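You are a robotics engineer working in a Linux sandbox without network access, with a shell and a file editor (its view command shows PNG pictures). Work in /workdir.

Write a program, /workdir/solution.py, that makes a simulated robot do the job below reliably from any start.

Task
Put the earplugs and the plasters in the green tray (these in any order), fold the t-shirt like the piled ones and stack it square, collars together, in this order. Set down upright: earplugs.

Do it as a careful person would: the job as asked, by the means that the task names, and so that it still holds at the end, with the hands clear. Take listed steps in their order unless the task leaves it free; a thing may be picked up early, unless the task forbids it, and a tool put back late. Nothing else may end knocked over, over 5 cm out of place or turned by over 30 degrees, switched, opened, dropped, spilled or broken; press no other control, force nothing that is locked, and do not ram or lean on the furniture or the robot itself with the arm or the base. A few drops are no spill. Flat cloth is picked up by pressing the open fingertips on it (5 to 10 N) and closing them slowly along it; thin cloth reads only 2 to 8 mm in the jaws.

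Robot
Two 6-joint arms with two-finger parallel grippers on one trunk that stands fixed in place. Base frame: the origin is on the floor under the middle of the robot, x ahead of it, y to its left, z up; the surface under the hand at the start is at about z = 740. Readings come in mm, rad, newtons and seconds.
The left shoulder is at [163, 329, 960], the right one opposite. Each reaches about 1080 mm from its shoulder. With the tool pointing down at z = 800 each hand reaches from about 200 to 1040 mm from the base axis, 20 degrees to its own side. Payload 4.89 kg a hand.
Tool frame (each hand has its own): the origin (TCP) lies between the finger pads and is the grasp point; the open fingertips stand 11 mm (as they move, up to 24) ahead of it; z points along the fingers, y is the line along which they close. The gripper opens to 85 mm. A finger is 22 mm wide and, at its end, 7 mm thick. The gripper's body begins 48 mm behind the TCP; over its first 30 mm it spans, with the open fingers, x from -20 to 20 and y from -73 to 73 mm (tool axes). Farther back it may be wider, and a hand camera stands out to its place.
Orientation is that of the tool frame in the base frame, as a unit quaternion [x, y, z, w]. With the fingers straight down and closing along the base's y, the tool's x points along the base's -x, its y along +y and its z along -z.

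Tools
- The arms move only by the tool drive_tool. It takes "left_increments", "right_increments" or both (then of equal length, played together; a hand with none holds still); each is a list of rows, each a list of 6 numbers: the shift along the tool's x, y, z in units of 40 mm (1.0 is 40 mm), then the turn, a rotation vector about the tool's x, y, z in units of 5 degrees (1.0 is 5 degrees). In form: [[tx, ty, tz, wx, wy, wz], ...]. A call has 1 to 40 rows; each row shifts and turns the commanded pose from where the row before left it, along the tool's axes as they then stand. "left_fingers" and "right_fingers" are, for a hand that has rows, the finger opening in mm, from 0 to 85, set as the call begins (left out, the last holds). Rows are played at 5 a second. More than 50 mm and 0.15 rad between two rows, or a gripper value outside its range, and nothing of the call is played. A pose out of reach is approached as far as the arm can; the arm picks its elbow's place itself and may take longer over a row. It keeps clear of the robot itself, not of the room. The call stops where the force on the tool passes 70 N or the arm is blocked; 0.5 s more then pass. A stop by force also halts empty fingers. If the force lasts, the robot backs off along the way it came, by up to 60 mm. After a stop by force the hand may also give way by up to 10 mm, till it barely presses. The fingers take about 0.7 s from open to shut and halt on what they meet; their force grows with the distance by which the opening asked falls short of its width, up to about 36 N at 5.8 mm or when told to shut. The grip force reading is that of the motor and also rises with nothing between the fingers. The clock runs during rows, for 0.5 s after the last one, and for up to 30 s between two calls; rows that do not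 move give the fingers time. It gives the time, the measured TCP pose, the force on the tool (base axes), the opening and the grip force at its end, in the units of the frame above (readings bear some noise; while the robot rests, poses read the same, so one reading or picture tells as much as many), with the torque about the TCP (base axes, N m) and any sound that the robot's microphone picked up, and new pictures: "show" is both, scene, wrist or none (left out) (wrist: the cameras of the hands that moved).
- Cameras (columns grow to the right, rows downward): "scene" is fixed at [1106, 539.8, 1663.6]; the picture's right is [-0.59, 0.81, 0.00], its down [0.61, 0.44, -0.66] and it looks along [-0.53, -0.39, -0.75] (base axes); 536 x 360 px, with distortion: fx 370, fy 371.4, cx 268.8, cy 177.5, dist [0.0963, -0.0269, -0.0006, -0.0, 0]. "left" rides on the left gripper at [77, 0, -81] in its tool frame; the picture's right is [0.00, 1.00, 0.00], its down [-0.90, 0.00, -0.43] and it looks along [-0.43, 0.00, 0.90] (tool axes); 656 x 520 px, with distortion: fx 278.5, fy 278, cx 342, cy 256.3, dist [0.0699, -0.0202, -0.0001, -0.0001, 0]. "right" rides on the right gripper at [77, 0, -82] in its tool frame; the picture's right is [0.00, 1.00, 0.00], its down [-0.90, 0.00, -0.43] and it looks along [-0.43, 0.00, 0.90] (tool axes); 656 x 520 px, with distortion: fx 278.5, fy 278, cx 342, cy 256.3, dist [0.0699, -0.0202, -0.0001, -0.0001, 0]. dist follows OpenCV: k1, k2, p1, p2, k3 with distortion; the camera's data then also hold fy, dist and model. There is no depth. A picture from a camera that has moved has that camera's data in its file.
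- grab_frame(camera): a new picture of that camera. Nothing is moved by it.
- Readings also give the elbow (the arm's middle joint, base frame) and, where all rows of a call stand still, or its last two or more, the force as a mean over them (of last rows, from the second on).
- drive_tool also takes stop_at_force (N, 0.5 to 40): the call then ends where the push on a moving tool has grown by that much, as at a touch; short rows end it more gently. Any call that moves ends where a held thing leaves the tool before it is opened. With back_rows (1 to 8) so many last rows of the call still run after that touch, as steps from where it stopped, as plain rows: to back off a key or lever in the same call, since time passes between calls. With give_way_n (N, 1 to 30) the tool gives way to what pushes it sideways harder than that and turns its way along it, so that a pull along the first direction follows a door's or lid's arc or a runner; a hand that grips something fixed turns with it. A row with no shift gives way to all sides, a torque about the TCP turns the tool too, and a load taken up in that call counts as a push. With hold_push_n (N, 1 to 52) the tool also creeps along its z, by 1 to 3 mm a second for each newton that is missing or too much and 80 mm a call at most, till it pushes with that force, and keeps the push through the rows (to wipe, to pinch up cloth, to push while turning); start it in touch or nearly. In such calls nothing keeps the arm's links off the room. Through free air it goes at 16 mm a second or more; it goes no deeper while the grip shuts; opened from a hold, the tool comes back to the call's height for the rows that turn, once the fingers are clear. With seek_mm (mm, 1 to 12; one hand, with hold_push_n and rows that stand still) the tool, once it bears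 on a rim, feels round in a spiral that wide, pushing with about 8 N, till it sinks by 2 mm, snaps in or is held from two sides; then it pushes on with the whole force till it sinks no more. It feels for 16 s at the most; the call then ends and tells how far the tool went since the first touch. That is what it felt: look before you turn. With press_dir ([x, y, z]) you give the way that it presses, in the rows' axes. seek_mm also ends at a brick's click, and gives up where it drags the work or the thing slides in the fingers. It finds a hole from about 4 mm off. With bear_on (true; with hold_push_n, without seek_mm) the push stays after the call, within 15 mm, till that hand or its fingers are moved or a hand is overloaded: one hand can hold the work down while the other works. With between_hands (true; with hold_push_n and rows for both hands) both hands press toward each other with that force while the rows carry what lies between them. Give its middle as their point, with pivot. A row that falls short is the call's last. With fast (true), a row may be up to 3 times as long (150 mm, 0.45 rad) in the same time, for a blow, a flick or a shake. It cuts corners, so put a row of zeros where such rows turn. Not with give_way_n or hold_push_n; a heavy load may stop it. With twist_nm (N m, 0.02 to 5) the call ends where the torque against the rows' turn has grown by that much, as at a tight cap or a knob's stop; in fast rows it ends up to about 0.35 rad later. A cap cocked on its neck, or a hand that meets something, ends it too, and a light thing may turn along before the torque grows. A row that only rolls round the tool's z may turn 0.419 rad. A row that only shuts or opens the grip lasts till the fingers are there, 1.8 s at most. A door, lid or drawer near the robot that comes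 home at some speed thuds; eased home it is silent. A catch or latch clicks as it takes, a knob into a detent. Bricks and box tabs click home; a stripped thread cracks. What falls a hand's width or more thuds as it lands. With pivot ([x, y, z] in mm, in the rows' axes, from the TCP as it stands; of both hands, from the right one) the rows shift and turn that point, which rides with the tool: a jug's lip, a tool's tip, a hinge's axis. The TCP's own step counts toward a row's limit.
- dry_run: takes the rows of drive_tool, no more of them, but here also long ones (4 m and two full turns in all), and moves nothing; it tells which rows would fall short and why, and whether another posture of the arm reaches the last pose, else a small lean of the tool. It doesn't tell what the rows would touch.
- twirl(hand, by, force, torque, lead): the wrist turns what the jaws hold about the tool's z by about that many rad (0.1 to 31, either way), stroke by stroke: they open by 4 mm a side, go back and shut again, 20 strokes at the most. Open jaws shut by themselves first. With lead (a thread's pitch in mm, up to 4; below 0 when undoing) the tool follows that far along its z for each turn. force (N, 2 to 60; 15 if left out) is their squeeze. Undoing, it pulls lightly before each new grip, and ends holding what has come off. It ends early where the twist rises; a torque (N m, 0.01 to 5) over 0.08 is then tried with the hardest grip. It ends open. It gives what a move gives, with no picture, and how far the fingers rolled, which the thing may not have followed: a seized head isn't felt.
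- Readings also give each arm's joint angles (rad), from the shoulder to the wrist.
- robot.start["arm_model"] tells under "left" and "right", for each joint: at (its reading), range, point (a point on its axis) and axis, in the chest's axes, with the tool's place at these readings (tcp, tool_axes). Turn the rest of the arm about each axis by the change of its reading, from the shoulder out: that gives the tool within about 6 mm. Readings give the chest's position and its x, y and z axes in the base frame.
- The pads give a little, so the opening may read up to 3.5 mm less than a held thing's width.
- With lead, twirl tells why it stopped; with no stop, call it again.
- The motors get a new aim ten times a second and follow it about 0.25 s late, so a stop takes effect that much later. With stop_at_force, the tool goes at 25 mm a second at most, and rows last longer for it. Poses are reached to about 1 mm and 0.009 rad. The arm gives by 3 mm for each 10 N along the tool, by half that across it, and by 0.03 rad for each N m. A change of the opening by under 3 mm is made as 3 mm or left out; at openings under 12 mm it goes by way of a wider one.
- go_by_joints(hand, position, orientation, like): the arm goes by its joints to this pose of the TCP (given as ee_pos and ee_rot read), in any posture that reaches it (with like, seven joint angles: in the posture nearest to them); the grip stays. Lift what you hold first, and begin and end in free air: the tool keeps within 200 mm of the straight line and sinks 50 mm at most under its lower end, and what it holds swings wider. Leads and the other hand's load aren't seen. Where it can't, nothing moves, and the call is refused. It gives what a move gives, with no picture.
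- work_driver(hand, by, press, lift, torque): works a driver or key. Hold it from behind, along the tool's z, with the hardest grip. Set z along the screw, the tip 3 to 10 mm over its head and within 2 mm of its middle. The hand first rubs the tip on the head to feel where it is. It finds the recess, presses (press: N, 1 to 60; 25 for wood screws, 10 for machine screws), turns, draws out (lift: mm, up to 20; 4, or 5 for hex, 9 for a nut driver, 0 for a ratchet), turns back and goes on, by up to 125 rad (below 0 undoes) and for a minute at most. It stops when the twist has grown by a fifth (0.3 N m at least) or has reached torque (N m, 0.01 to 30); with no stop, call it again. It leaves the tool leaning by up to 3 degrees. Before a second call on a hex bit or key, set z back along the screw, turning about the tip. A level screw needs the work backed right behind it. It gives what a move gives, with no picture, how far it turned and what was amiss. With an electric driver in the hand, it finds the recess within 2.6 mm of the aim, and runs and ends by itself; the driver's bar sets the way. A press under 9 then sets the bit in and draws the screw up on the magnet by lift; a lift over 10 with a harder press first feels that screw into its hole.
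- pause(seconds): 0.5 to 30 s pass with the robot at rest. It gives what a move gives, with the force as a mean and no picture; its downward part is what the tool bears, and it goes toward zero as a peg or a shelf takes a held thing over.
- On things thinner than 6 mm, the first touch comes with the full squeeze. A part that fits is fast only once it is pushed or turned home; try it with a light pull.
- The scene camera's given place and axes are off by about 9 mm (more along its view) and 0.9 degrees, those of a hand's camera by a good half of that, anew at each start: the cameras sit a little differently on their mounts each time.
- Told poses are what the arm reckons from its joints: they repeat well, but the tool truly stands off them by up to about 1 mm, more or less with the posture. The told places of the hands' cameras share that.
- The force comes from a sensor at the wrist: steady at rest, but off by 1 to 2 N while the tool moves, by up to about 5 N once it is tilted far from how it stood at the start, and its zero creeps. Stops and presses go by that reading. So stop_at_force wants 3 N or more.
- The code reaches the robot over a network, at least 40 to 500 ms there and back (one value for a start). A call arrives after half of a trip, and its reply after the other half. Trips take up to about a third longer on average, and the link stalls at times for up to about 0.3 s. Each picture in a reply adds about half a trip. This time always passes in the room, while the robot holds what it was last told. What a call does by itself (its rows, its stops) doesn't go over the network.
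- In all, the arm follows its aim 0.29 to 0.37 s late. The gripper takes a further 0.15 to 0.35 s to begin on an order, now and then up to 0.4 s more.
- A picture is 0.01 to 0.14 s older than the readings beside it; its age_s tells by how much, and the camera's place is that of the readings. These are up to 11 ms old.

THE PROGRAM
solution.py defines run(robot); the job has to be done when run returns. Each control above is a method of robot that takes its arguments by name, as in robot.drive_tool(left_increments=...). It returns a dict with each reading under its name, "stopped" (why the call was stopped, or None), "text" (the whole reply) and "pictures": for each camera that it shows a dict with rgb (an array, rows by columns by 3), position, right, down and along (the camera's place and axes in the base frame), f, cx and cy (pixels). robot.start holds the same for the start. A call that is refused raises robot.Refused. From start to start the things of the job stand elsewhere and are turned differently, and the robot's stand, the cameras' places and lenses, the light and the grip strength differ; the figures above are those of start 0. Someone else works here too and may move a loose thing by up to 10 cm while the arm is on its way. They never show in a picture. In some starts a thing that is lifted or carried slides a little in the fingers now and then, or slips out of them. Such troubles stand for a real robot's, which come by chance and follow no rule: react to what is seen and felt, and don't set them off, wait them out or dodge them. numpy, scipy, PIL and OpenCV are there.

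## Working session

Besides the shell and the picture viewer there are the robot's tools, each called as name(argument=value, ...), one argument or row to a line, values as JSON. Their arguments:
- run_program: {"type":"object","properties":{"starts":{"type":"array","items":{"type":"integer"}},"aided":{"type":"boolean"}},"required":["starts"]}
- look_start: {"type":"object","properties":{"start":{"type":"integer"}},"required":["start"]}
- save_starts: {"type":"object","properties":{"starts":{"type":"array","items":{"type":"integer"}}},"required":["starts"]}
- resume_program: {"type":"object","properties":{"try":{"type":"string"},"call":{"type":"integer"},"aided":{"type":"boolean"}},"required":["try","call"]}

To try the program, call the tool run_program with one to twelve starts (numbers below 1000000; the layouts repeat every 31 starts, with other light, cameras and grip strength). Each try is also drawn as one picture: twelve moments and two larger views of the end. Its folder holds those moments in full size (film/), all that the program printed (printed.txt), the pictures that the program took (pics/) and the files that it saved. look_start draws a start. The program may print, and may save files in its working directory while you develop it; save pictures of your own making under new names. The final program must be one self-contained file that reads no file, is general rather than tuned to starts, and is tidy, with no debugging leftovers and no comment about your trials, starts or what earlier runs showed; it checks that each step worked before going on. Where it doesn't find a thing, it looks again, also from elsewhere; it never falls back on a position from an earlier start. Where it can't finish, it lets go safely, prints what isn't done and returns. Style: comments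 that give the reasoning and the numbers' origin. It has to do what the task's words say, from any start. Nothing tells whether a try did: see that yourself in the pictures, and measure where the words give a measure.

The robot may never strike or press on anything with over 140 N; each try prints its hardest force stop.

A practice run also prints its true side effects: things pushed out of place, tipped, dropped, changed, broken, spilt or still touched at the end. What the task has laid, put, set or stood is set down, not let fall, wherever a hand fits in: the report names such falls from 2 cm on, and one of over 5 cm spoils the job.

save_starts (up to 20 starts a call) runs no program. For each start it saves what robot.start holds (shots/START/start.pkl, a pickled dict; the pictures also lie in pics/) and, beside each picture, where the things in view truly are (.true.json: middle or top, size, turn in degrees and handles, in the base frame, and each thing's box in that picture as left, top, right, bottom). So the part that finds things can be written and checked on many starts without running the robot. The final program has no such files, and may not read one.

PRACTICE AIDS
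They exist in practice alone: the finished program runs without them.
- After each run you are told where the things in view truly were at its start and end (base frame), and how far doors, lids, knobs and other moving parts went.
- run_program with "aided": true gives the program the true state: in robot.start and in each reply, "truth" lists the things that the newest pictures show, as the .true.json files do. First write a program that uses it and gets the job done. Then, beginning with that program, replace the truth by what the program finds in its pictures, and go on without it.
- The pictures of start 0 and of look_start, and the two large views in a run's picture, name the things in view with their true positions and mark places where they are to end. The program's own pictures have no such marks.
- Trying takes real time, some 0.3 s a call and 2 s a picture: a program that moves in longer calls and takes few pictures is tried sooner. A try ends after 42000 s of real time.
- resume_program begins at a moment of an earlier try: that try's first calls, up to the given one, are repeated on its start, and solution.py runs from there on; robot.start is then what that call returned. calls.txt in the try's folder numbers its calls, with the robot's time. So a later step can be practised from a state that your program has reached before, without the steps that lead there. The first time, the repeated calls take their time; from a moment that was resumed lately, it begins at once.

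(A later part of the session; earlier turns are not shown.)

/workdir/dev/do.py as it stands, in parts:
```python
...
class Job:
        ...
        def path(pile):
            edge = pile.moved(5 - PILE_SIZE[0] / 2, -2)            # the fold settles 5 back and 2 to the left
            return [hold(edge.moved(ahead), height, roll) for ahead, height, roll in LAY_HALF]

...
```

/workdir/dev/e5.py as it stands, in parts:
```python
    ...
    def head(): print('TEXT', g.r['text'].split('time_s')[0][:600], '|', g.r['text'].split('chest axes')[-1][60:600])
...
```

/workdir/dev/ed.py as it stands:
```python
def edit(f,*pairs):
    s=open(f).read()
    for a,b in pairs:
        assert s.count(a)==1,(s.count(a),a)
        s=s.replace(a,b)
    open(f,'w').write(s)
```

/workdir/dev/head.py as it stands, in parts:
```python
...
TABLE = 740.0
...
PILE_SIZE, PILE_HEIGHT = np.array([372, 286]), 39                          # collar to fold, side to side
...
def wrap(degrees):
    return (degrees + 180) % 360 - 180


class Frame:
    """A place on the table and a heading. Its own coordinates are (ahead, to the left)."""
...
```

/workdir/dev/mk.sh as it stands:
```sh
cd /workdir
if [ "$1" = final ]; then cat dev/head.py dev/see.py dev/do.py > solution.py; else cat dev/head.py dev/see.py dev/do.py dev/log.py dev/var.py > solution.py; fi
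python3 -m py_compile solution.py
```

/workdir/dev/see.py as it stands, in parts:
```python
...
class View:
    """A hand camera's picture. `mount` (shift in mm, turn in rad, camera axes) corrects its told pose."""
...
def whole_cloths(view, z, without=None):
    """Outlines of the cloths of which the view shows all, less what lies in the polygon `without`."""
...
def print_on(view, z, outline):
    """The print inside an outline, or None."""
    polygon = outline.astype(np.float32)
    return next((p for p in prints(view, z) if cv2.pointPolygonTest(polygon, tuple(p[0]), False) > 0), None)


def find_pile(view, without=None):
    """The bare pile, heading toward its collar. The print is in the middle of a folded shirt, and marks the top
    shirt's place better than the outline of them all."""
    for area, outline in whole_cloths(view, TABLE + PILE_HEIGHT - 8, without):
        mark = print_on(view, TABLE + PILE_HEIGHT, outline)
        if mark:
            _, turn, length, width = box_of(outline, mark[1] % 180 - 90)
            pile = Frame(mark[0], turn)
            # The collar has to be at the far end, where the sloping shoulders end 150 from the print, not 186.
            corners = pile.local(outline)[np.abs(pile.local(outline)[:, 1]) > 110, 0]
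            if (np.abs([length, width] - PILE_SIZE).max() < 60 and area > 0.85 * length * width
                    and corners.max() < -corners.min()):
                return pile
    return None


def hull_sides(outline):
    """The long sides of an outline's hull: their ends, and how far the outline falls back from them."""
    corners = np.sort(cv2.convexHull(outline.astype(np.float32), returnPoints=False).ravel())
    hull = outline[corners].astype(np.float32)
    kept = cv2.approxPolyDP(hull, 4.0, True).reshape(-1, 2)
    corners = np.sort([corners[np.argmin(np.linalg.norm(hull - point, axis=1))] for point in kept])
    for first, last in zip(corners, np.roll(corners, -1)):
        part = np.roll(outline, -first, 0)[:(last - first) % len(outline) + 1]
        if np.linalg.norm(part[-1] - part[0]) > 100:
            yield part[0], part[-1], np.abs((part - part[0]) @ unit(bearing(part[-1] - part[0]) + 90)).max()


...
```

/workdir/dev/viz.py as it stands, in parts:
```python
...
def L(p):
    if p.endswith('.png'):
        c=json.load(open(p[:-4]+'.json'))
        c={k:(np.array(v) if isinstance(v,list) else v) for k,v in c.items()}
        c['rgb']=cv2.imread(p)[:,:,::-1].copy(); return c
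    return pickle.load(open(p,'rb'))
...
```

```bash
cd /workdir; python3 - <<'E'
import sys; sys.path.insert(0,'dev')
from ed import edit
s=open('dev/see.py').read(); i=s.index('def find_pile'); j=s.index('def hull_sides')
open('dev/see.py','w').write(s[:i]+'''def find_pile(view, without=None):
    """The frame of the bare pile's top shirt, which has its print in the middle, heading toward the collar; and
    how far the shirt under it sticks out."""
    for area, outline in whole_cloths(view, TABLE + PILE_HEIGHT - 8, without):
        mark = print_on(view, TABLE + PILE_HEIGHT, outline)
        if mark and 0.75 < area / PILE_SIZE.prod() < 1.3:
            pile = Frame(mark[0], mark[1] % 180 - 90)
            local = pile.local(outline)
            # The collar has to be at the far end, where the sloping shoulders end 150 from the print, not 186.
            corners = local[np.abs(local[:, 1]) > 110, 0]
            if corners.max() < -corners.min():
                return pile, (np.abs(local).max(0) - PILE_SIZE / 2).max()
    return None


'''+s[j:])
E
cat > dev/t7.py <<'E'
import sys,glob,re,os,time; sys.path.insert(0,'dev')
from viz import L
exec(open('dev/head.py').read()+open('dev/see.py').read())
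np.set_printoptions(precision=1,suppress=True,linewidth=200)
out=[]
for d in sorted(glob.glob('runs/02[2356]_*')):
    t=open(d+'/log.txt').read()
    for m in re.finditer(r'#(\d+) view (\w+)\n>> pile \[\s*(\S+)\s+(\S+)\s*\] (\S+)',t):
        c=L(f'{d}/v{int(m[1]):03d}_{m[2]}.pkl'); p=find_pile(View(c,c['hand'],c['mount']))
        if p is None: print(d,m[1],'NONE',m[3],m[4],m[5]); continue
        x=[q for q in c['truth'] if 'folded' in q['name'] and q['centre'][2]>760]
        if x and abs(float(m[5]))<90: out.append((wrap(p[0].heading-x[0]['yaw']-90),wrap(float(m[5])-x[0]['yaw']-90),p[1],*Frame(x[0]['centre'][:2],x[0]['yaw']+90).local(p[0].place)))
out=np.array(out); print(len(out),out.min(0),out.mean(0),out.std(0),out.max(0),sep='\n')
for n in (56,58,60):
    c=L(f'runs/026_start171/v{n:03d}_right.pkl'); p=find_pile(View(c,c['hand'],c['mount'])); print(p and (p[0].place,p[0].heading,p[1]))
E
python3 dev/t7.py
```

```text
runs/022_start144 86 NONE 642.6 -428.6 -171.1Traceback (most recent call last):
  File "/workdir/dev/t7.py", line 13, in <module>
    out=np.array(out); print(len(out),out.min(0),out.mean(0),out.std(0),out.max(0),sep='\n')
                                      ~~~~~~~^^^
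    return umr_minimum(a, axis, None, out, keepdims, initial, where)
ValueError: zero-size array to reduction operation minimum which has no identity
```

```bash
cd /workdir; ls; ls dev; wc -l dev/*.py; cat dev/head.py
```

```text
__pycache__
dev
log.txt
pics
runs
shots
solution.py
start0
v
act.py
act_019.py
act_tug.py
base.py
cal0.py
cal1.py
const.py
const_019.py
do.py
e1.py
e2.py
e3.py
e4.py
e5.py
e6.py
e7.py
e8.py
ed.py
fake.py
fake2.py
grip.sh
head.py
kin.py
lg.sh
log.py
mk.sh
pk.py
pk1.py
pk2.py
pk3.py
see.py
sheet.py
sum.sh
t1.py
t2.py
t3.py
t4.py
t5.py
t6.py
t7.py
tab.py
top.py
tr.py
tr2.py
tr3.py
var.py
var7.py
vis.py
viz.py
   438 dev/act.py
   438 dev/act_019.py
   371 dev/act_tug.py
   162 dev/base.py
    11 dev/cal0.py
    11 dev/cal1.py
    29 dev/const.py
    29 dev/const_019.py
   614 dev/do.py
    16 dev/e1.py
    25 dev/e2.py
    33 dev/e3.py
    99 dev/e4.py
    37 dev/e5.py
    10 dev/e6.py
    54 dev/e7.py
    20 dev/e8.py
     6 dev/ed.py
    20 dev/fake.py
    46 dev/fake2.py
   129 dev/head.py
    10 dev/kin.py
    43 dev/log.py
    10 dev/pk.py
    11 dev/pk1.py
    22 dev/pk2.py
    10 dev/pk3.py
   324 dev/see.py
    17 dev/sheet.py
    13 dev/t1.py
    15 dev/t2.py
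    12 dev/t3.py
    18 dev/t4.py
    17 dev/t5.py
    17 dev/t6.py
    15 dev/t7.py
    11 dev/tab.py
     6 dev/top.py
    27 dev/tr.py
    11 dev/tr2.py
    12 dev/tr3.py
    15 dev/var.py
     2 dev/var7.py
   350 dev/vis.py
    31 dev/viz.py
  3617 total
"""Put the earplugs and the plasters in the green tray, fold the t-shirt and stack it on the pile.

The shirt lies face up and must end face up, so all folds go under. Two hands lift it by a fold line and lay it
down again, twice: by the line of its left side, which leaves a strip with both sides folded under, and across
the strip's middle, which halves it straight onto the pile. Only the right arm reaches the pile where it stands,
so the pile is slid toward the middle for that and pushed back afterwards.

Lengths are in mm and angles in degrees unless said otherwise; a height counts from the table top.
"""
import cv2
import numpy as np
from scipy.optimize import least_squares
from scipy.spatial.transform import Rotation as Rot

# The things, by their measured sizes.
TABLE = 740.0
TUBS = {"earplugs": ("yellow", 44, 52), "plasters": ("blue", 48, 44)}      # colour, diameter, height
TRAY_SIZE, TRAY_RIM, TRAY_FLOOR = np.array([150, 130]), 30, 4
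PILE_SIZE, PILE_HEIGHT = np.array([372, 286]), 39                          # collar to fold, side to side
SHIRT_LENGTH = 688                         # from the collar's peaks to the hem
# The width to fold the sides in to. They open by about a tenth again while the shirt hangs for the half fold.
STRIP_WIDTH = 261

# The robot, by its description and arm model.
SIDE = {"left": 1, "right": -1}
ARM_FOOT = {"left": np.array([60.0, 420.0]), "right": np.array([60.0, -420.0])}      # the first joints' axes
TIP = 24.0                                 # shut fingertips stand this far ahead of the TCP
UP = np.array([0, 0, 1.0])


class Trouble(Exception):
    """A step did not work; the message says what was seen or felt."""


# ------------------------------------------------------------------ geometry

def unit(degrees):
    return np.array([np.cos(np.radians(degrees)), np.sin(np.radians(degrees))])


def bearing(vector):
    return float(np.degrees(np.arctan2(vector[1], vector[0])))


def wrap(degrees):
    return (degrees + 180) % 360 - 180


class Frame:
    """A place on the table and a heading. Its own coordinates are (ahead, to the left)."""

    def __init__(self, place, heading):
        self.place, self.heading = np.array(place, float), float(heading)
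        self.axes = np.array([unit(heading), unit(heading + 90)])

    def base(self, points):
        return self.place + np.asarray(points, float) @ self.axes

    def local(self, points):
        return (np.asarray(points, float) - self.place) @ self.axes.T

    def moved(self, ahead, left=0.0, turn=0.0):
        return Frame(self.base([ahead, left]), self.heading + turn)

    def rectangle(self, size):
        return self.base(np.array([[1, 1], [1, -1], [-1, -1], [-1, 1]]) * size / 2)


def at(xy, height):
    """The point `height` above the table."""
    return np.array([xy[0], xy[1], TABLE + height])


def yawed(degrees):
    return Rot.from_euler("z", degrees, degrees=True)


def down(yaw=0.0):
    """Fingers straight down, closing along the bearing yaw + 90; the camera is on the side yaw + 180."""
    return yawed(yaw) * Rot.from_quat([0, 1, 0, 0])


def tipped(degrees, toward):
    """The turn that swings a tool's fingertips out toward a bearing."""
    return Rot.from_rotvec(np.radians(degrees) * np.r_[unit(toward - 90), 0])


def lean_of(turn):
    """How far the fingers are from pointing straight down."""
    return np.degrees(np.arccos(min(1.0, -turn.apply(UP)[2])))


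def in_reach(hand, tip, turn):
    """Whether the arm gets there with its elbow still bent. From the arm model: the wrist lies 242 behind the
    TCP, 134 beside the arm's plane and 100 off the forearm's end; the straight arm spans 817 from z = 960."""
    along = turn.apply(UP)
    wrist = tip - (242 + TIP) * along - np.r_[ARM_FOOT[hand], 960]
    radius = max(np.linalg.norm(wrist[:2]), 135)
    plane = unit(bearing(wrist) + SIDE[hand] * np.degrees(np.arcsin(134 / radius)))
    offset = 100 * unit(bearing([along[:2] @ plane, along[2]]) + 90)
    return np.linalg.norm([np.sqrt(radius ** 2 - 134 ** 2), wrist[2]] - offset) < 804


def leaning(hand, tip, turn, toward, most):
    """The orientation tipped toward a bearing just as far as reach demands."""
    for lean in range(0, most + 1, 2):
        if in_reach(hand, tip, tipped(lean, toward) * turn):
            return tipped(lean, toward) * turn
    raise Trouble(f"the {hand} hand can't reach {np.round(tip)}")


def nearer_hand(xy):
    return min(SIDE, key=lambda hand: np.linalg.norm(xy - ARM_FOOT[hand]))


def glide(start, goal):
    """Frames along the circular arc from one frame to another."""
    turn, chord = wrap(goal.heading - start.heading), start.local(goal.place)
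    return [start.moved(*Frame((0, 0), turn * (part - 1) / 2).base(
        chord * part * np.sinc(part * turn / 360) / np.sinc(turn / 360)), part * turn) for part in (0.25, 0.5, 0.75, 1)]


def glide_force(start, goal):
    """The line of the force that slides the pile along that arc: its way in the pile's frame, and how far to
    the right of the middle it runs. Friction acts about 150 from the middle of a slab of the pile's size."""
    turn, chord = wrap(goal.heading - start.heading), start.local(goal.place)
    return unit(bearing(chord) - turn / 2), 150 ** 2 * np.radians(turn) / max(np.linalg.norm(chord), 1)
```

```bash
cd /workdir; cat dev/see.py
```

```text
# ------------------------------------------------------------------ pictures

CELL = 2.0                                 # mm a map cell: about one pixel from survey height
MAP_X = np.arange(340.0, 1260.0, CELL)     # the maps span what the two hands can reach of the table
MAP_Y = np.arange(-1040.0, 820.0, CELL)
# The open fingers and the palm in a hand camera's picture (pixels), with a margin for its mount.
OWN_HAND = np.array([[0, 375], [105, 345], [175, 272], [252, 272], [252, 385], [420, 385], [420, 272],
                     [515, 272], [585, 345], [656, 365], [656, 520], [0, 520]], np.int32)


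def cells_to_xy(points):
    """Map cells (column, row), as OpenCV gives them, to base x, y."""
    points = np.asarray(points, float).reshape(-1, 2)
    return np.stack([MAP_X[0] + CELL * points[:, 1], MAP_Y[0] + CELL * points[:, 0]], 1)


def xy_to_cells(points):
    return (np.asarray(points, float) - [MAP_X[0], MAP_Y[0]])[:, ::-1] / CELL


class View:
    """A hand camera's picture. `mount` (shift in mm, turn in rad, camera axes) corrects its told pose."""

    def __init__(self, picture, hand, mount):
        self.rgb, self.hand, self.mount = picture["rgb"], hand, mount
        self.told_place = np.array(picture["position"], float)
        self.told_axes = np.array([picture["right"], picture["down"], picture["along"]], float).T
        self.lens = np.array([[picture["f"], 0, picture["cx"]], [0, picture["fy"], picture["cy"]], [0, 0, 1]])
        self.dist = np.array(picture["dist"], float)
        self.free = np.ones(self.rgb.shape[:2], np.uint8)
        cv2.fillPoly(self.free, [OWN_HAND], 0)
        self.colours = self._sort_colours()

    def pose(self, mount=None):
        mount = self.mount if mount is None else mount
        return (self.told_place + self.told_axes @ mount[:3],
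                self.told_axes @ Rot.from_rotvec(mount[3:]).as_matrix())

    def project(self, points):
        """Base points to pixels; what lies far outside the lens's field goes off the picture."""
        place, axes = self.pose()
        local = (np.asarray(points, float) - place) @ axes
        x, y = (local[..., i] / np.maximum(local[..., 2], 1.0) for i in (0, 1))
        k1, k2, p1, p2, k3 = self.dist
        r2 = x * x + y * y
        gain = 1 + r2 * (k1 + r2 * (k2 + r2 * k3))
        u = self.lens[0, 2] + self.lens[0, 0] * (x * gain + 2 * p1 * x * y + p2 * (r2 + 2 * x * x))
        v = self.lens[1, 2] + self.lens[1, 1] * (y * gain + 2 * p2 * x * y + p1 * (r2 + 2 * y * y))
        return np.where((r2 < 2.6)[..., None], np.stack([u, v], -1), -1000.0)

    def rays(self, pixels):
        """Pixels to directions in the camera's axes."""
        flat = cv2.undistortPoints(np.asarray(pixels, float).reshape(-1, 1, 2), self.lens, self.dist)
        return np.c_[flat.reshape(-1, 2), np.ones(len(flat))]

    def on_level(self, rays, z, mount=None):
        """Where rays meet the level z, as x, y."""
        place, axes = self.pose(mount)
        way = rays @ axes.T
        return place[:2] + way[:, :2] * ((z - place[2]) / np.minimum(way[:, 2], -1e-3))[:, None]

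    def from_above(self, image, z):
        """An image of this view, redrawn as a map of the level z."""
        grid = np.stack([*np.meshgrid(MAP_X, MAP_Y, indexing="ij"), np.full((len(MAP_X), len(MAP_Y)), z)], -1)
        return cv2.remap(image, self.project(grid).astype(np.float32), None, cv2.INTER_LINEAR)

    def _sort_colours(self):
        """Masks by colour, after the table top has set the white balance."""
        image = cv2.GaussianBlur(self.rgb, (0, 0), 0.7).astype(np.float32) + 1
        paleness = np.where(self.free > 0, image.min(2), 0)
        white = np.median(image[paleness >= np.percentile(paleness[self.free > 0], 85)], axis=0)
        hue, strength, value = cv2.split(cv2.cvtColor(image / white, cv2.COLOR_RGB2HSV))
        self.hsv = hue, strength, value
        masks = {"orange": ((hue < 30) | (hue > 350)) & (strength > 0.40) & (value > 0.12),
                 "yellow": (hue > 40) & (hue < 66) & (strength > 0.40) & (value > 0.35),
                 "green": (hue > 90) & (hue < 170) & (strength > 0.20) & (value > 0.04),
                 "blue": (hue > 200) & (hue < 245) & (strength > 0.30) & (value > 0.08),
                 "pale": (strength < 0.22) & (value > 0.5)}
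        return {name: mask.astype(np.uint8) * self.free for name, mask in masks.items()}


def table_matches(a, b):
    """Marks on the bare table that two views both show, as pairs of rays."""
    half, reach = 10, 18           # cells: a 42 mm patch, sought 36 mm round, more than two mounts can be off
    maps, bare = [], []
    for view in (a, b):
        grey = cv2.cvtColor(view.rgb, cv2.COLOR_RGB2GRAY).astype(np.float32)
        broad = cv2.GaussianBlur(grey, (0, 0), 3)
        inside = cv2.erode(cv2.morphologyEx(view.colours["pale"], cv2.MORPH_CLOSE, np.ones((5, 5))), np.ones((9, 9)))
        maps.append(view.from_above((cv2.GaussianBlur(grey, (0, 0), 0.9) - broad) / (broad + 10) * inside, TABLE))
        bare.append(view.from_above(inside, TABLE))
    both = cv2.erode(bare[0] & bare[1], np.ones((9, 9)))
    edge = half + reach + 1
    both[:edge], both[-edge:], both[:, :edge], both[:, -edge:] = 0, 0, 0, 0
    marks = cv2.goodFeaturesToTrack(maps[0], 120, 0.002, 10, mask=both, blockSize=5)
    pairs = []
    for col, row in [] if marks is None else marks.reshape(-1, 2).astype(int):
        patch = maps[0][row - half:row + half + 1, col - half:col + half + 1]
        field = maps[1][row - half - reach:row + half + reach + 1, col - half - reach:col + half + reach + 1]
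        score = cv2.matchTemplate(field, patch, cv2.TM_CCOEFF_NORMED)
        _, best, _, (j, i) = cv2.minMaxLoc(score)
        if best > 0.55 and 0 < i < 2 * reach and 0 < j < 2 * reach:
            fine = [(lo - hi) / (2 * (lo + hi - 2 * best) - 1e-9)      # the top of a parabola through the peak
                    for lo, hi in ((score[i, j - 1], score[i, j + 1]), (score[i - 1, j], score[i + 1, j]))]
            pairs.append([(col, row), (col + j - reach + fine[0], row + i - reach + fine[1])])
    if not pairs:
        return np.zeros((0, 3)), np.zeros((0, 3))
    return tuple(view.rays(view.project(np.c_[cells_to_xy(cells), np.full(len(cells), TABLE)]))
                 for view, cells in zip((a, b), np.swapaxes(pairs, 0, 1)))


def calibrate(views, mounts):
    """Correct both cameras' mounts, in place, till all views agree on the marks of the table."""
    links = [(a, b, *table_matches(a, b)) for i, a in enumerate(views) for b in views[:i]]
    likely = np.tile([4, 4, 7, 0.007, 0.007, 0.007], 2)      # the stated size of a mount's error

    def gaps(guess):
        mount = dict(zip(mounts, (guess * likely).reshape(2, 6)))
        return np.concatenate([a.on_level(ra, TABLE, mount[a.hand]) - b.on_level(rb, TABLE, mount[b.hand])
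                               for a, b, ra, rb in links])

    guess = np.zeros(12)
    for scale in (12.0, 4.0, 1.5):                           # ever stricter with false matches
        guess = least_squares(lambda g: np.r_[gaps(g).ravel(), g], guess, loss="cauchy", f_scale=scale).x
    for mount, fitted in zip(mounts.values(), (guess * likely).reshape(2, 6)):
        mount[:] = fitted
    return np.linalg.norm(gaps(guess), axis=1)


# ------------------------------------------------------------------ finding things

def filled(mask):
    """A mask without holes: prints and labels belong to what bears them."""
    found, _ = cv2.findContours(mask, cv2.RETR_EXTERNAL, cv2.CHAIN_APPROX_SIMPLE)
    return cv2.drawContours(np.zeros_like(mask), found, -1, 1, cv2.FILLED)


def blobs(view, colour):
    """Hulls (pixels) of the patches of a colour that are wholly in sight and lie on the table or its things."""
    mask = cv2.morphologyEx(view.colours[colour], cv2.MORPH_CLOSE, np.ones((5, 5)))
    ground = sum(view.colours[name] for name in ("pale", "orange", "green") if name != colour) > 0
    sight = cv2.erode(view.free, np.ones((5, 5)), borderValue=0)
    for contour in cv2.findContours(mask, cv2.RETR_EXTERNAL, cv2.CHAIN_APPROX_NONE)[0]:
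        if cv2.contourArea(contour) > 60 and sight[contour[:, 0, 1], contour[:, 0, 0]].all():
            hull = cv2.convexHull(contour)
            body = cv2.fillPoly(np.zeros_like(mask), [hull], 1)
            ring = (cv2.dilate(body, np.ones((25, 25))) & ~cv2.dilate(body, np.ones((9, 9))) & view.free) > 0
            if ground[ring].mean() > 0.6:
                yield hull.reshape(-1, 2)


def find_tub(view, colour, diameter, height):
    """Middle of an upright tub, from its lid: the side of the outline away from the camera is the lid's rim."""
    place = view.pose()[0]
    best = None
    for hull in blobs(view, colour):
        rim = view.on_level(view.rays(hull), TABLE + height)
        out = rim.mean(0) - place[:2]
        wall = np.linalg.norm(out) * height / (place[2] - TABLE)        # how much of the side shows
        out = unit(bearing(out))
        along, across = rim @ out, rim @ [-out[1], out[0]]
        misfit = abs(np.ptp(across) - diameter) + max(0, diameter - np.ptp(along), np.ptp(along) - diameter - wall)
        if misfit < 0.3 * diameter and (best is None or misfit < best[0]):
            side = (across.min() + across.max()) / 2
            best = misfit, out * (along.max() - np.ptp(across) / 2) + side * np.array([-out[1], out[0]])
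    return None if best is None else best[1]


def box_of(points, near):
    """Smallest rectangle round points: middle, bearing of the side nearest `near`, length that way, width."""
    turn = cv2.minAreaRect(points.astype(np.float32))[2]
    turn = near + (turn - near + 45) % 90 - 45
    axes = np.array([unit(turn), unit(turn + 90)])
    low, high = (points @ axes.T).min(0), (points @ axes.T).max(0)
    return (low + high) / 2 @ axes, turn, *(high - low)


def find_tray(view):
    """The tray, heading along its long side. Its plan is what the outline covers at both rim and floor level."""
    for hull in blobs(view, "green"):
        rays = view.rays(hull)
        top, foot = (view.on_level(rays, TABLE + z).astype(np.float32) for z in (TRAY_RIM, TRAY_FLOOR))
        area, common = cv2.intersectConvexConvex(cv2.convexHull(top), cv2.convexHull(foot))
        if area > 0:
            middle, turn, length, width = box_of(common.reshape(-1, 2), 90)
            if length < width:
                turn, length, width = turn - 90, width, length
            if np.abs([length, width] - TRAY_SIZE).max() < 25 and area > 0.85 * length * width:
                return Frame(middle, turn)
    return None


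def cloth_map(view, z):
    """The orange cloth in a view, with its print, as a map of the level z."""
    cloth = filled(cv2.morphologyEx(view.colours["orange"], cv2.MORPH_CLOSE, np.ones((3, 3))))
    return (view.from_above(cloth * 255, z) > 127).astype(np.uint8)


def whole_cloths(view, z, without=None):
    """Outlines of the cloths of which the view shows all, less what lies in the polygon `without`."""
    cloth = cloth_map(view, z)
    if without is not None:
        cv2.fillPoly(cloth, [np.round(xy_to_cells(without)).astype(np.int32)], 0)
    sight = view.from_above(cv2.erode(view.free, np.ones((5, 5)), borderValue=0), z)
    sight = cv2.erode(sight, np.ones((3, 3)), borderValue=0)
    for contour in cv2.findContours(cv2.morphologyEx(cloth, cv2.MORPH_OPEN, np.ones((3, 3))),
                                    cv2.RETR_EXTERNAL, cv2.CHAIN_APPROX_NONE)[0]:
        area = cv2.contourArea(contour) * CELL ** 2
        if area > 40e3 and sight[contour[:, 0, 1], contour[:, 0, 0]].all():
            yield area, cells_to_xy(contour)


def prints(view, z):
    """Middle and line of each whole white print on the cloth."""
    inside = cv2.erode(cloth_map(view, z), np.ones((7, 7))) > 0
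    if not inside.any():
        return
    strength = view.from_above(view.hsv[1], z)
    ink = np.clip(0.8 - strength / np.median(strength[inside]), 0, 0.4) * inside
    count, labels = cv2.connectedComponents(cv2.dilate((ink > 0.05).astype(np.uint8), np.ones((7, 7))))
    for label in range(1, count):
        rows, cols = np.nonzero((labels == label) & (ink > 0))
        if len(rows) > 250:
            points, weight = cells_to_xy(np.c_[cols, rows]), ink[rows, cols]
            spread, axes = np.linalg.eigh(np.cov(points.T, aweights=weight))
            if 34 < np.sqrt(spread[1]) < 52 and np.sqrt(spread[0]) < 22:      # two lines, about 150 by 45 mm
                yield np.average(points, axis=0, weights=weight), bearing(axes[:, 1])


def print_on(view, z, outline):
    """The print inside an outline, or None."""
    polygon = outline.astype(np.float32)
    return next((p for p in prints(view, z) if cv2.pointPolygonTest(polygon, tuple(p[0]), False) > 0), None)


def find_pile(view, without=None):
    """The frame of the bare pile's top shirt, which has its print in the middle, heading toward the collar; and
    how far the shirt under it sticks out."""
    for area, outline in whole_cloths(view, TABLE + PILE_HEIGHT - 8, without):
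        mark = print_on(view, TABLE + PILE_HEIGHT, outline)
        if mark and 0.75 < area / PILE_SIZE.prod() < 1.3:
            pile = Frame(mark[0], mark[1] % 180 - 90)
            local = pile.local(outline)
            # The collar has to be at the far end, where the sloping shoulders end 150 from the print, not 186.
            corners = local[np.abs(local[:, 1]) > 110, 0]
            if corners.max() < -corners.min():
                return pile, (np.abs(local).max(0) - PILE_SIZE / 2).max()
    return None


def hull_sides(outline):
    """The long sides of an outline's hull: their ends, and how far the outline falls back from them."""
    corners = np.sort(cv2.convexHull(outline.astype(np.float32), returnPoints=False).ravel())
    hull = outline[corners].astype(np.float32)
    kept = cv2.approxPolyDP(hull, 4.0, True).reshape(-1, 2)
    corners = np.sort([corners[np.argmin(np.linalg.norm(hull - point, axis=1))] for point in kept])
    for first, last in zip(corners, np.roll(corners, -1)):
        part = np.roll(outline, -first, 0)[:(last - first) % len(outline) + 1]
        if np.linalg.norm(part[-1] - part[0]) > 100:
            yield part[0], part[-1], np.abs((part - part[0]) @ unit(bearing(part[-1] - part[0]) + 90)).max()


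def inside_edge(outline, frame, left, inset):
    """The point `inset` inside the edge that a frame faces, on the line `left` mm to its left."""
    local = frame.local(outline)
    return frame.base([local[np.abs(local[:, 1] - left) < 3, 0].max() - inset, left])


def find_shirt(view, without):
    """The unfolded shirt: its outline, and frames at the middle of its hem and neck that face outward."""
    for area, outline in whole_cloths(view, TABLE + 4, without):
        if area < 1.6 * PILE_SIZE.prod():
            continue
        sides = []
        for a, b, depth in hull_sides(outline):
            side = Frame((a + b) / 2, bearing(b - a) + 90)
            outward = Frame(side.place, wrap(side.heading + (180 if side.local(outline.mean(0))[0] > 0 else 0)))
            sides.append((outward, np.linalg.norm(b - a), depth))
        # The hem (475) is the one long side without a bay, as the flanks have the armpits. The neck is the
        # shallow bay between the collar's two peaks (155 apart), opposite to it.
        hems = [side for side, length, depth in sides if length > 380 and depth < 25]
        necks = [side for side, length, depth in sides if 115 < length < 200 and 7 < depth < 50
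                 and hems and abs(wrap(side.heading - hems[0].heading)) > 150]
        if necks:
            return outline, hems[0], min(necks, key=lambda side: hems[0].local(side.place)[0])
    return None


class Strip:
    """The shirt with its sides folded under. Its frame is on its middle line, level with the collar's peaks."""

    def __init__(self, outline, mark):
        middle, turn, self.length, _ = box_of(outline, bearing(mark - outline.mean(0)))
        self.outline, self.frame = outline, Frame(middle, turn)
        along = np.linspace(60 - self.length / 2, self.length / 2 - 90, 12)      # clear of hem and shoulders
        edges = np.array([self.edges(place) for place in along])
        slope, offset = np.polyfit(along, edges.mean(1), 1)
        self.frame = self.frame.moved(0, offset, np.degrees(slope))
        self.frame = self.frame.moved(self.frame.local(outline)[:, 0].max())
        self.widths, self.mark = np.ptp(edges, axis=1), self.frame.local(mark)
        self.fault = np.abs([*(self.widths - STRIP_WIDTH), self.length - SHIRT_LENGTH, self.mark[1]]).max()

    def edges(self, along):
        """The right and the left edge at one place along the strip."""
        local = self.frame.local(self.outline)
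        across = local[np.abs(local[:, 0] - along) < 8, 1]
        return across.min(), across.max()


def find_strip(view, without):
    for area, outline in whole_cloths(view, TABLE + 10, without):
        mark = print_on(view, TABLE + 15, outline)
        if mark and area > 1.15 * PILE_SIZE.prod():
            return Strip(outline, mark[0])
    return None


def find_stack(view, near):
    """The stack that is expected at a frame: the frame of its outline's box, the outline, and its print if any."""
    for area, outline in whole_cloths(view, TABLE + PILE_HEIGHT + 6):
        middle, turn, _, _ = box_of(outline, near.heading)
        if 0.75 < area / PILE_SIZE.prod() < 1.4 and np.linalg.norm(middle - near.place) < 150:
            return Frame(middle, turn), outline, print_on(view, TABLE + PILE_HEIGHT + 14, outline)
    return None
```

```bash
cd /workdir; sed -n 1,330p dev/do.py
```

```text
# ------------------------------------------------------------------ moving

# Beside the work and high enough to be out of the other hand's pictures.
PARKED = {hand: (at([480, 560 * side], 330), down()) for hand, side in SIDE.items()}
# Other ways to look at a place: how much farther off, the yaw, and the aim's offset.
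VANTAGES = [(0, 0, (0, 0)), (70, 0, (40, 0)), (70, 35, (-40, 60)), (70, -35, (-40, -60))]
# Aims whose pictures overlap and cover all of the table that is in reach.
SWEEP = [np.array([x, y], float) for x in (600, 880) for y in (0, 300, 600, -300, -600)]


class Rig:
    """Both arms and their cameras. A pose is (tip, turn): the shut fingertips' place and the orientation.
    A station is a dict of poses by hand."""

    def __init__(self, robot):
        self.robot, self.reading = robot, robot.start
        self.mounts = {hand: np.zeros(6) for hand in SIDE}
        self.taken_from = {}               # the station at which the hands gripped what they now hold

    def pose(self, hand):
        turn = Rot.from_quat(self.reading[hand + "_ee_rot"])
        return np.array(self.reading[hand + "_ee_pos"]) + turn.apply(TIP * UP), turn

    def width(self, hand):
        return self.reading[hand + "_grip_width"]

    def view(self, hand):
        return View(self.robot.grab_frame(camera=hand)["pictures"][hand], hand, self.mounts[hand])

    def _drive(self, rows, fingers, options):
        call = {hand + "_increments": rows[hand] for hand in rows}
        if fingers is not None:
            call.update({hand + "_fingers": float(fingers) for hand in rows})
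        try:
            self.reading = self.robot.drive_tool(**call, **options)
        except self.robot.Refused as refusal:
            raise Trouble(f"a move was refused: {refusal}") from None

    def _rows(self, stations, step):
        """One call's rows (40 at most, each under 0.15 rad) along straight lines from where the hands are
        through the stations, and the stations that are left."""
        here = {hand: self.pose(hand) for hand in stations[0]}
        rows = {hand: [] for hand in here}
        for index, station in enumerate(stations):
            spins = {hand: (here[hand][1].inv() * station[hand][1]).as_rotvec() for hand in here}
            count = int(max(1, *(np.ceil(max(np.linalg.norm(station[hand][0] - here[hand][0]) / step,
                                             np.linalg.norm(spins[hand]) / 0.14)) for hand in here)))
            if index and len(rows[next(iter(here))]) + count > 40:
                return rows, stations[index:]
            for hand, (start, turn) in here.items():
                spin = Rot.from_rotvec(spins[hand] / count)
                for _ in range(min(count, 40)):
                    shift = turn.inv().apply((station[hand][0] - start) / count) + TIP * UP - spin.apply(TIP * UP)
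                    rows[hand].append([*map(float, shift / 40), *map(float, spin.as_rotvec(degrees=True) / 5)])
                    turn = turn * spin
            if count > 40:
                return rows, stations
            here = dict(station)
        return rows, []

    def move(self, *stations, step=45, fingers=None):
        """Take the hands through stations; `step` is the mm for each row of 0.2 s."""
        left_to_go = list(stations)
        for _ in range(len(stations) + 2):
            rows, left_to_go = self._rows(left_to_go, step)
            self._drive(rows, fingers, {})
            if self.reading["stopped"]:
                raise Trouble(self.reading["stopped"])
            if not left_to_go:
                break
        for hand, (tip, _) in stations[-1].items():
            if np.linalg.norm(self.pose(hand)[0] - tip) > 20:
                raise Trouble(f"the {hand} hand stopped short of {np.round(tip)}")

    def stay(self, hands, fingers=None, **options):
        """Stand still while the fingers move or the tool presses."""
        self._drive({hand: [[0.0] * 6] * 2 for hand in hands}, fingers, options)

    def pause(self, seconds):
        self.reading = self.robot.pause(seconds=seconds)

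    def feel(self, station, force):
        """Go slowly toward a station; True where the call ended on the way."""
        self._drive(self._rows([station], 4)[0], None, {"stop_at_force": force})
        return bool(self.reading["stopped"])

    def wipe(self, stations, force):
        """Go slowly through stations while pressing along the fingers."""
        self._drive(self._rows(stations, 14)[0], None, {"hold_push_n": force})

    def rise(self, hands=tuple(SIDE)):
        """Draw the hands that are low back along their fingers, to well over the tubs and the stack."""
        for _ in range(3):                 # the robot stops once if it takes what the fingers touched for a load
            low = {hand: (tip - turn.apply((TABLE + 150 - tip[2]) * UP), turn)
                   for hand in hands for tip, turn in [self.pose(hand)] if tip[2] < TABLE + 105}
            if not low:
                return
            self._drive(self._rows([low], 45)[0], None, {})
        raise Trouble("a hand doesn't come up")

    def park(self):
        self.rise()
        self.move(PARKED, fingers=85)

    def pinch(self, station, opening, press, full):
        """Pinch up flat cloth: press the open fingertips on it and shut them along it. Jaws that read less than
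        `full`, at once or after a short lift, don't hold the lower layers and try again with more force."""
        def above(height):                 # a tipped finger touches with its corner, 11 off its middle
            return {hand: (tip + UP * (height + 11 * abs(turn.apply([1, 0, 0])[2])), turn)
                    for hand, (tip, turn) in station.items()}

        def thin():
            return [hand for hand in station if self.width(hand) < full]

        self.move(above(60), above(30), above(5), fingers=opening)
        self.stay(station, hold_push_n=press)
        self.taken_from = above(10)
        self.stay(station, fingers=0, hold_push_n=press)
        for more in (2, 4, 4):
            if not thin():
                self.move(above(45), step=20)
                if not thin():
                    return
                self.move(above(5), step=20)
            again = thin()
            if again:
                self.stay(again, fingers=opening, hold_push_n=4)
                self.stay(again, fingers=0, hold_push_n=press + more)
        self.check_cloth()

    def check_cloth(self):
        for hand in SIDE:
            if not 1.2 < self.width(hand) < 25:                # cloth reads 2 to 8, empty jaws 0
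                raise Trouble(f"there is no cloth in the {hand} hand")

    def lay(self, stations):
        """Lay the hanging cloth down, slowly so that it doesn't swing, and release it. Should it leave a hand
        on the way, the other ends the move; a look tells later how it lies."""
        try:
            self.move(*stations, step=26)
        except Trouble as trouble:
            print(f"While laying the shirt down: {trouble}")
            self.move(stations[-1], step=26)
        self.release(35)                   # no wider, or the fingers would shove the fold

    def release(self, opening):
        self.stay(self.taken_from, fingers=opening)
        self.taken_from = {}

    def let_go(self):
        """Set what is still held down where it was taken, open and draw back."""
        if any(self.width(hand) > 1.2 for hand in self.taken_from):
            def above(height):
                return {hand: (tip + height * UP, turn) for hand, (tip, turn) in self.taken_from.items()}

            self.move({hand: (self.pose(hand)[0] + 20 * UP, self.pose(hand)[1]) for hand in self.taken_from},
                      above(50), above(20), step=30)
            self.feel(above(0), 5)
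        if self.taken_from:
            self.release(max(self.width(hand) for hand in self.taken_from) + 25)
        self.rise()

    def look(self, hand, aim, distance, yaw=0, busy=None):
        """A view of `aim` from as nearly above as the arm allows, or None if it is out of reach."""
        target = at(aim - 45 * unit(yaw), 0)                   # the fingers hide the picture's lower part
        toward = bearing(target[:2] - ARM_FOOT[hand])
        for lean in range(0, 50, 3):
            turn = tipped(lean, toward) * down(yaw)
            tip = target - turn.apply(distance * UP)
            if in_reach(hand, tip, turn):
                free = [other for other in SIDE if other != busy]
                self.rise(free)
                self.move({**{other: PARKED[other] for other in free}, hand: (tip, turn)}, fingers=85)
                return self.view(hand)
        return None

    def look_for(self, what, finder, near, hands, distance, busy=None, sweep=True):
        """Let `finder` search a view of `near`; failing that, views from elsewhere and then of the whole table."""
        looks = [] if near is None else [(hand, near + aside, distance + farther, yaw)
                                         for farther, yaw, aside in VANTAGES for hand in hands]
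        if sweep:
            looks += [(nearer_hand(aim), aim, max(distance, 400), 0) for aim in SWEEP if nearer_hand(aim) != busy]
        for look in looks:
            view = self.look(*look, busy=busy)
            found = view and finder(view)
            if found is not None:
                return found
        raise Trouble(f"{what} can't be seen")


# ------------------------------------------------------------------ the job

# Three stations with the hands turned three ways: a mount's error then shifts the views against each other.
SURVEY = [{"left": (at([640, 280], 440), tipped(12, 10) * down(100)),
           "right": (at([660, -460], 370), down(100))},
          {"left": (at([660, 200], 530), tipped(12, 0) * down()),
           "right": (at([640, -520], 530), tipped(12, 0) * down())},
          {"left": (at([600, 330], 390), down(-100)),
           "right": (at([620, -470], 440), tipped(12, -10) * down(-100))}]

LANE = 83                                  # the strip's heading: across the table, so that each arm has an end
# The hands' path for the side folds: how far out to the right of the lane, height, roll, slant, slack. Going out
# at 45 degrees lays the right sleeve and side down without dragging them. At the turn, the cloth still in the air
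# is the strip's width; the way back lays it over them, and the left side hangs and lands in between. The slant
# allows for the sleeve, which lands sooner than the hem; the slack lets the last fold lie flat.
LAY_SIDES = [(5, 542, 35, -7.2, 0), (321, 226, 45, -7.2, 0), (241, 216, 40, -5.8, 0), (152, 162, 30, -2.9, 0),
             (68, 78, 20, -1, 7), (15, 18, 15, 0, 20)]
# The hands' path for the half fold: how far ahead of the pile's fold edge, height, roll. The hanging shirt is
# brought over the pile's collar end, set on it, and laid back at 45 degrees.
LAY_HALF = [(305, 440, 15), (348, 418, 15), (345, 365, 15), (130, 175, 15), (12, 58, 10)]
# Gripped this far inside the strip's edges, the folded-in sides (105 wide) hang from their own middles and so
# don't swing out.
INSET = 70
OPENING, PRESS = 50, 11
TWIST = {"left": 4, "right": 4}           # both grips turn a little inward, to the same end
SETTLE = 1.5
TAUT = 3
SLIDE = 14
FOLD_AT = 366


class Job:
    def __init__(self, rig):
        self.rig = rig
        self.tray, self.tubs, self.cloth = None, {}, None
        self.shirt_near = self.pile_near = None
        self.pile = self.home = None       # the pile's frame now, and where it belongs

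    def survey(self):
        """Look over the table, calibrate the cameras by it and note where things are."""
        views = []
        for station in SURVEY:
            self.rig.move(station, fingers=85)
            views += [self.rig.view(hand) for hand in station]
        calibrate(views, self.rig.mounts)

        def first(finder):
            return next((found for found in map(finder, views) if found is not None), None)

        self.tubs = {name: first(lambda view: find_tub(view, *TUBS[name])) for name in TUBS}
        self.cloth = cloth_map(views[2], TABLE + 4) | cloth_map(views[3], TABLE + 4)
        _, _, stats, middles = cv2.connectedComponentsWithStats(cv2.morphologyEx(self.cloth, cv2.MORPH_OPEN, np.ones((5, 5))))
        areas = stats[1:, cv2.CC_STAT_AREA] * CELL ** 2
        large = [cells_to_xy(middles[1 + i])[0] for i in np.argsort(-areas) if areas[i] > 0.3 * PILE_SIZE.prod()]
        self.shirt_near, self.pile_near = (large + [None, None])[:2]           # the open shirt is the larger
        self.tray = first(find_tray) or self.rig.look_for("the tray", find_tray, None, SIDE, 400)

    # The tubs

    def slot(self, name):
        """Each tub has a half of the tray, the earplugs the left one."""
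        return self.tray.base([34 if name == "earplugs" else -34, 0])

    def astray(self):
        return [name for name in TUBS
                if self.tubs[name] is None or np.linalg.norm(self.tubs[name] - self.slot(name)) > 15]

    def look_at_tray(self):
        def tray_and_tubs(view):
            tray = find_tray(view)
            return tray and (tray, {name: find_tub(view, *TUBS[name]) for name in TUBS})

        self.tray, tubs = self.rig.look_for("the tray", tray_and_tubs, self.tray.place, [nearer_hand(self.tray.place)], 260)
        return tubs

    def fill_tray(self):
        """Carry tubs until a look shows both in their places; one may slip, or be moved before it is gripped."""
        for _ in range(6):
            try:
                for name in self.astray():
                    self.carry(name)
            except Trouble as trouble:
                print(f"Looking again, as {trouble}")
                self.rig.let_go()
            for name, seen in self.look_at_tray().items():
                self.tubs[name] = self.search_tub(name) if seen is None else seen
            if not self.astray():
                return
        raise Trouble("the tubs don't stay in their places")

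    def check_tray(self):
        """The shirt has swung close by, so see that the tubs still stand in the tray."""
        self.tubs = self.look_at_tray()
        if any(seen is None or (np.abs(self.tray.local(seen)) > TRAY_SIZE / 2).any() for seen in self.tubs.values()):
            self.fill_tray()

    def search_tub(self, name):
        near = self.tubs[name]
        return self.rig.look_for(f"the tub of {name}", lambda view: find_tub(view, *TUBS[name]), near,
                                 [] if near is None else [nearer_hand(near)], 350)

    def grip_yaw(self, name):
        """Of the yaws round -90, the one that keeps the open fingers farthest from cloth, tray rim and other tub."""
        taken = self.cloth.copy()
        cv2.polylines(taken, [np.round(xy_to_cells(self.tray.rectangle(TRAY_SIZE))).astype(np.int32)], True, 1, 3)
        for other, middle in self.tubs.items():
            if other != name and middle is not None:
                cv2.circle(taken, np.round(xy_to_cells([middle])[0]).astype(int), int(TUBS[other][1] / 2 / CELL), 1, -1)
        room = cv2.distanceTransform(1 - taken, cv2.DIST_L2, 3) * CELL

        def clearance(yaw):                # the fingers come down 42 from the tub's middle; 35 of room is ample
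            fingers = [self.tubs[name] + side * 42 * unit(yaw + 90) for side in (1, -1)]
            cols, rows = np.round(xy_to_cells(fingers)).astype(int).T
            return min(room[rows.clip(0, len(MAP_X) - 1), cols.clip(0, len(MAP_Y) - 1)].min(), 35)

        return max(range(-135, -44, 15), key=lambda yaw: clearance(yaw) - 0.05 * abs(yaw + 90))

    def carry(self, name):
        """Take a tub by its upper half and stand it in the tray."""
        rig = self.rig
        _, diameter, height = TUBS[name]
        if self.tubs[name] is None:
            self.tubs[name] = self.search_tub(name)
        hand = nearer_hand(self.tubs[name])
        other = "left" if hand == "right" else "right"
        grip = height - 27

        def hold(yaw):                     # the right hand has to lean to reach across to the tray
            return tipped(22 if hand == "right" else 0, yaw + 180) * down(yaw)

        for _ in range(3):                 # till a close look from the last aim shows the tub under the fingers
            aim, turn = self.tubs[name], hold(self.grip_yaw(name))
            rig.rise()
            rig.move({other: PARKED[other], hand: (at(aim, grip) - turn.apply(130 * UP), turn)},
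                     {other: PARKED[other], hand: (at(aim, grip) - turn.apply(80 * UP), turn)}, fingers=85)
            seen = find_tub(rig.view(hand), *TUBS[name])
            middle = self.tubs[name] = self.search_tub(name) if seen is None else seen
            if seen is not None and np.linalg.norm(middle - aim) < 12:
```

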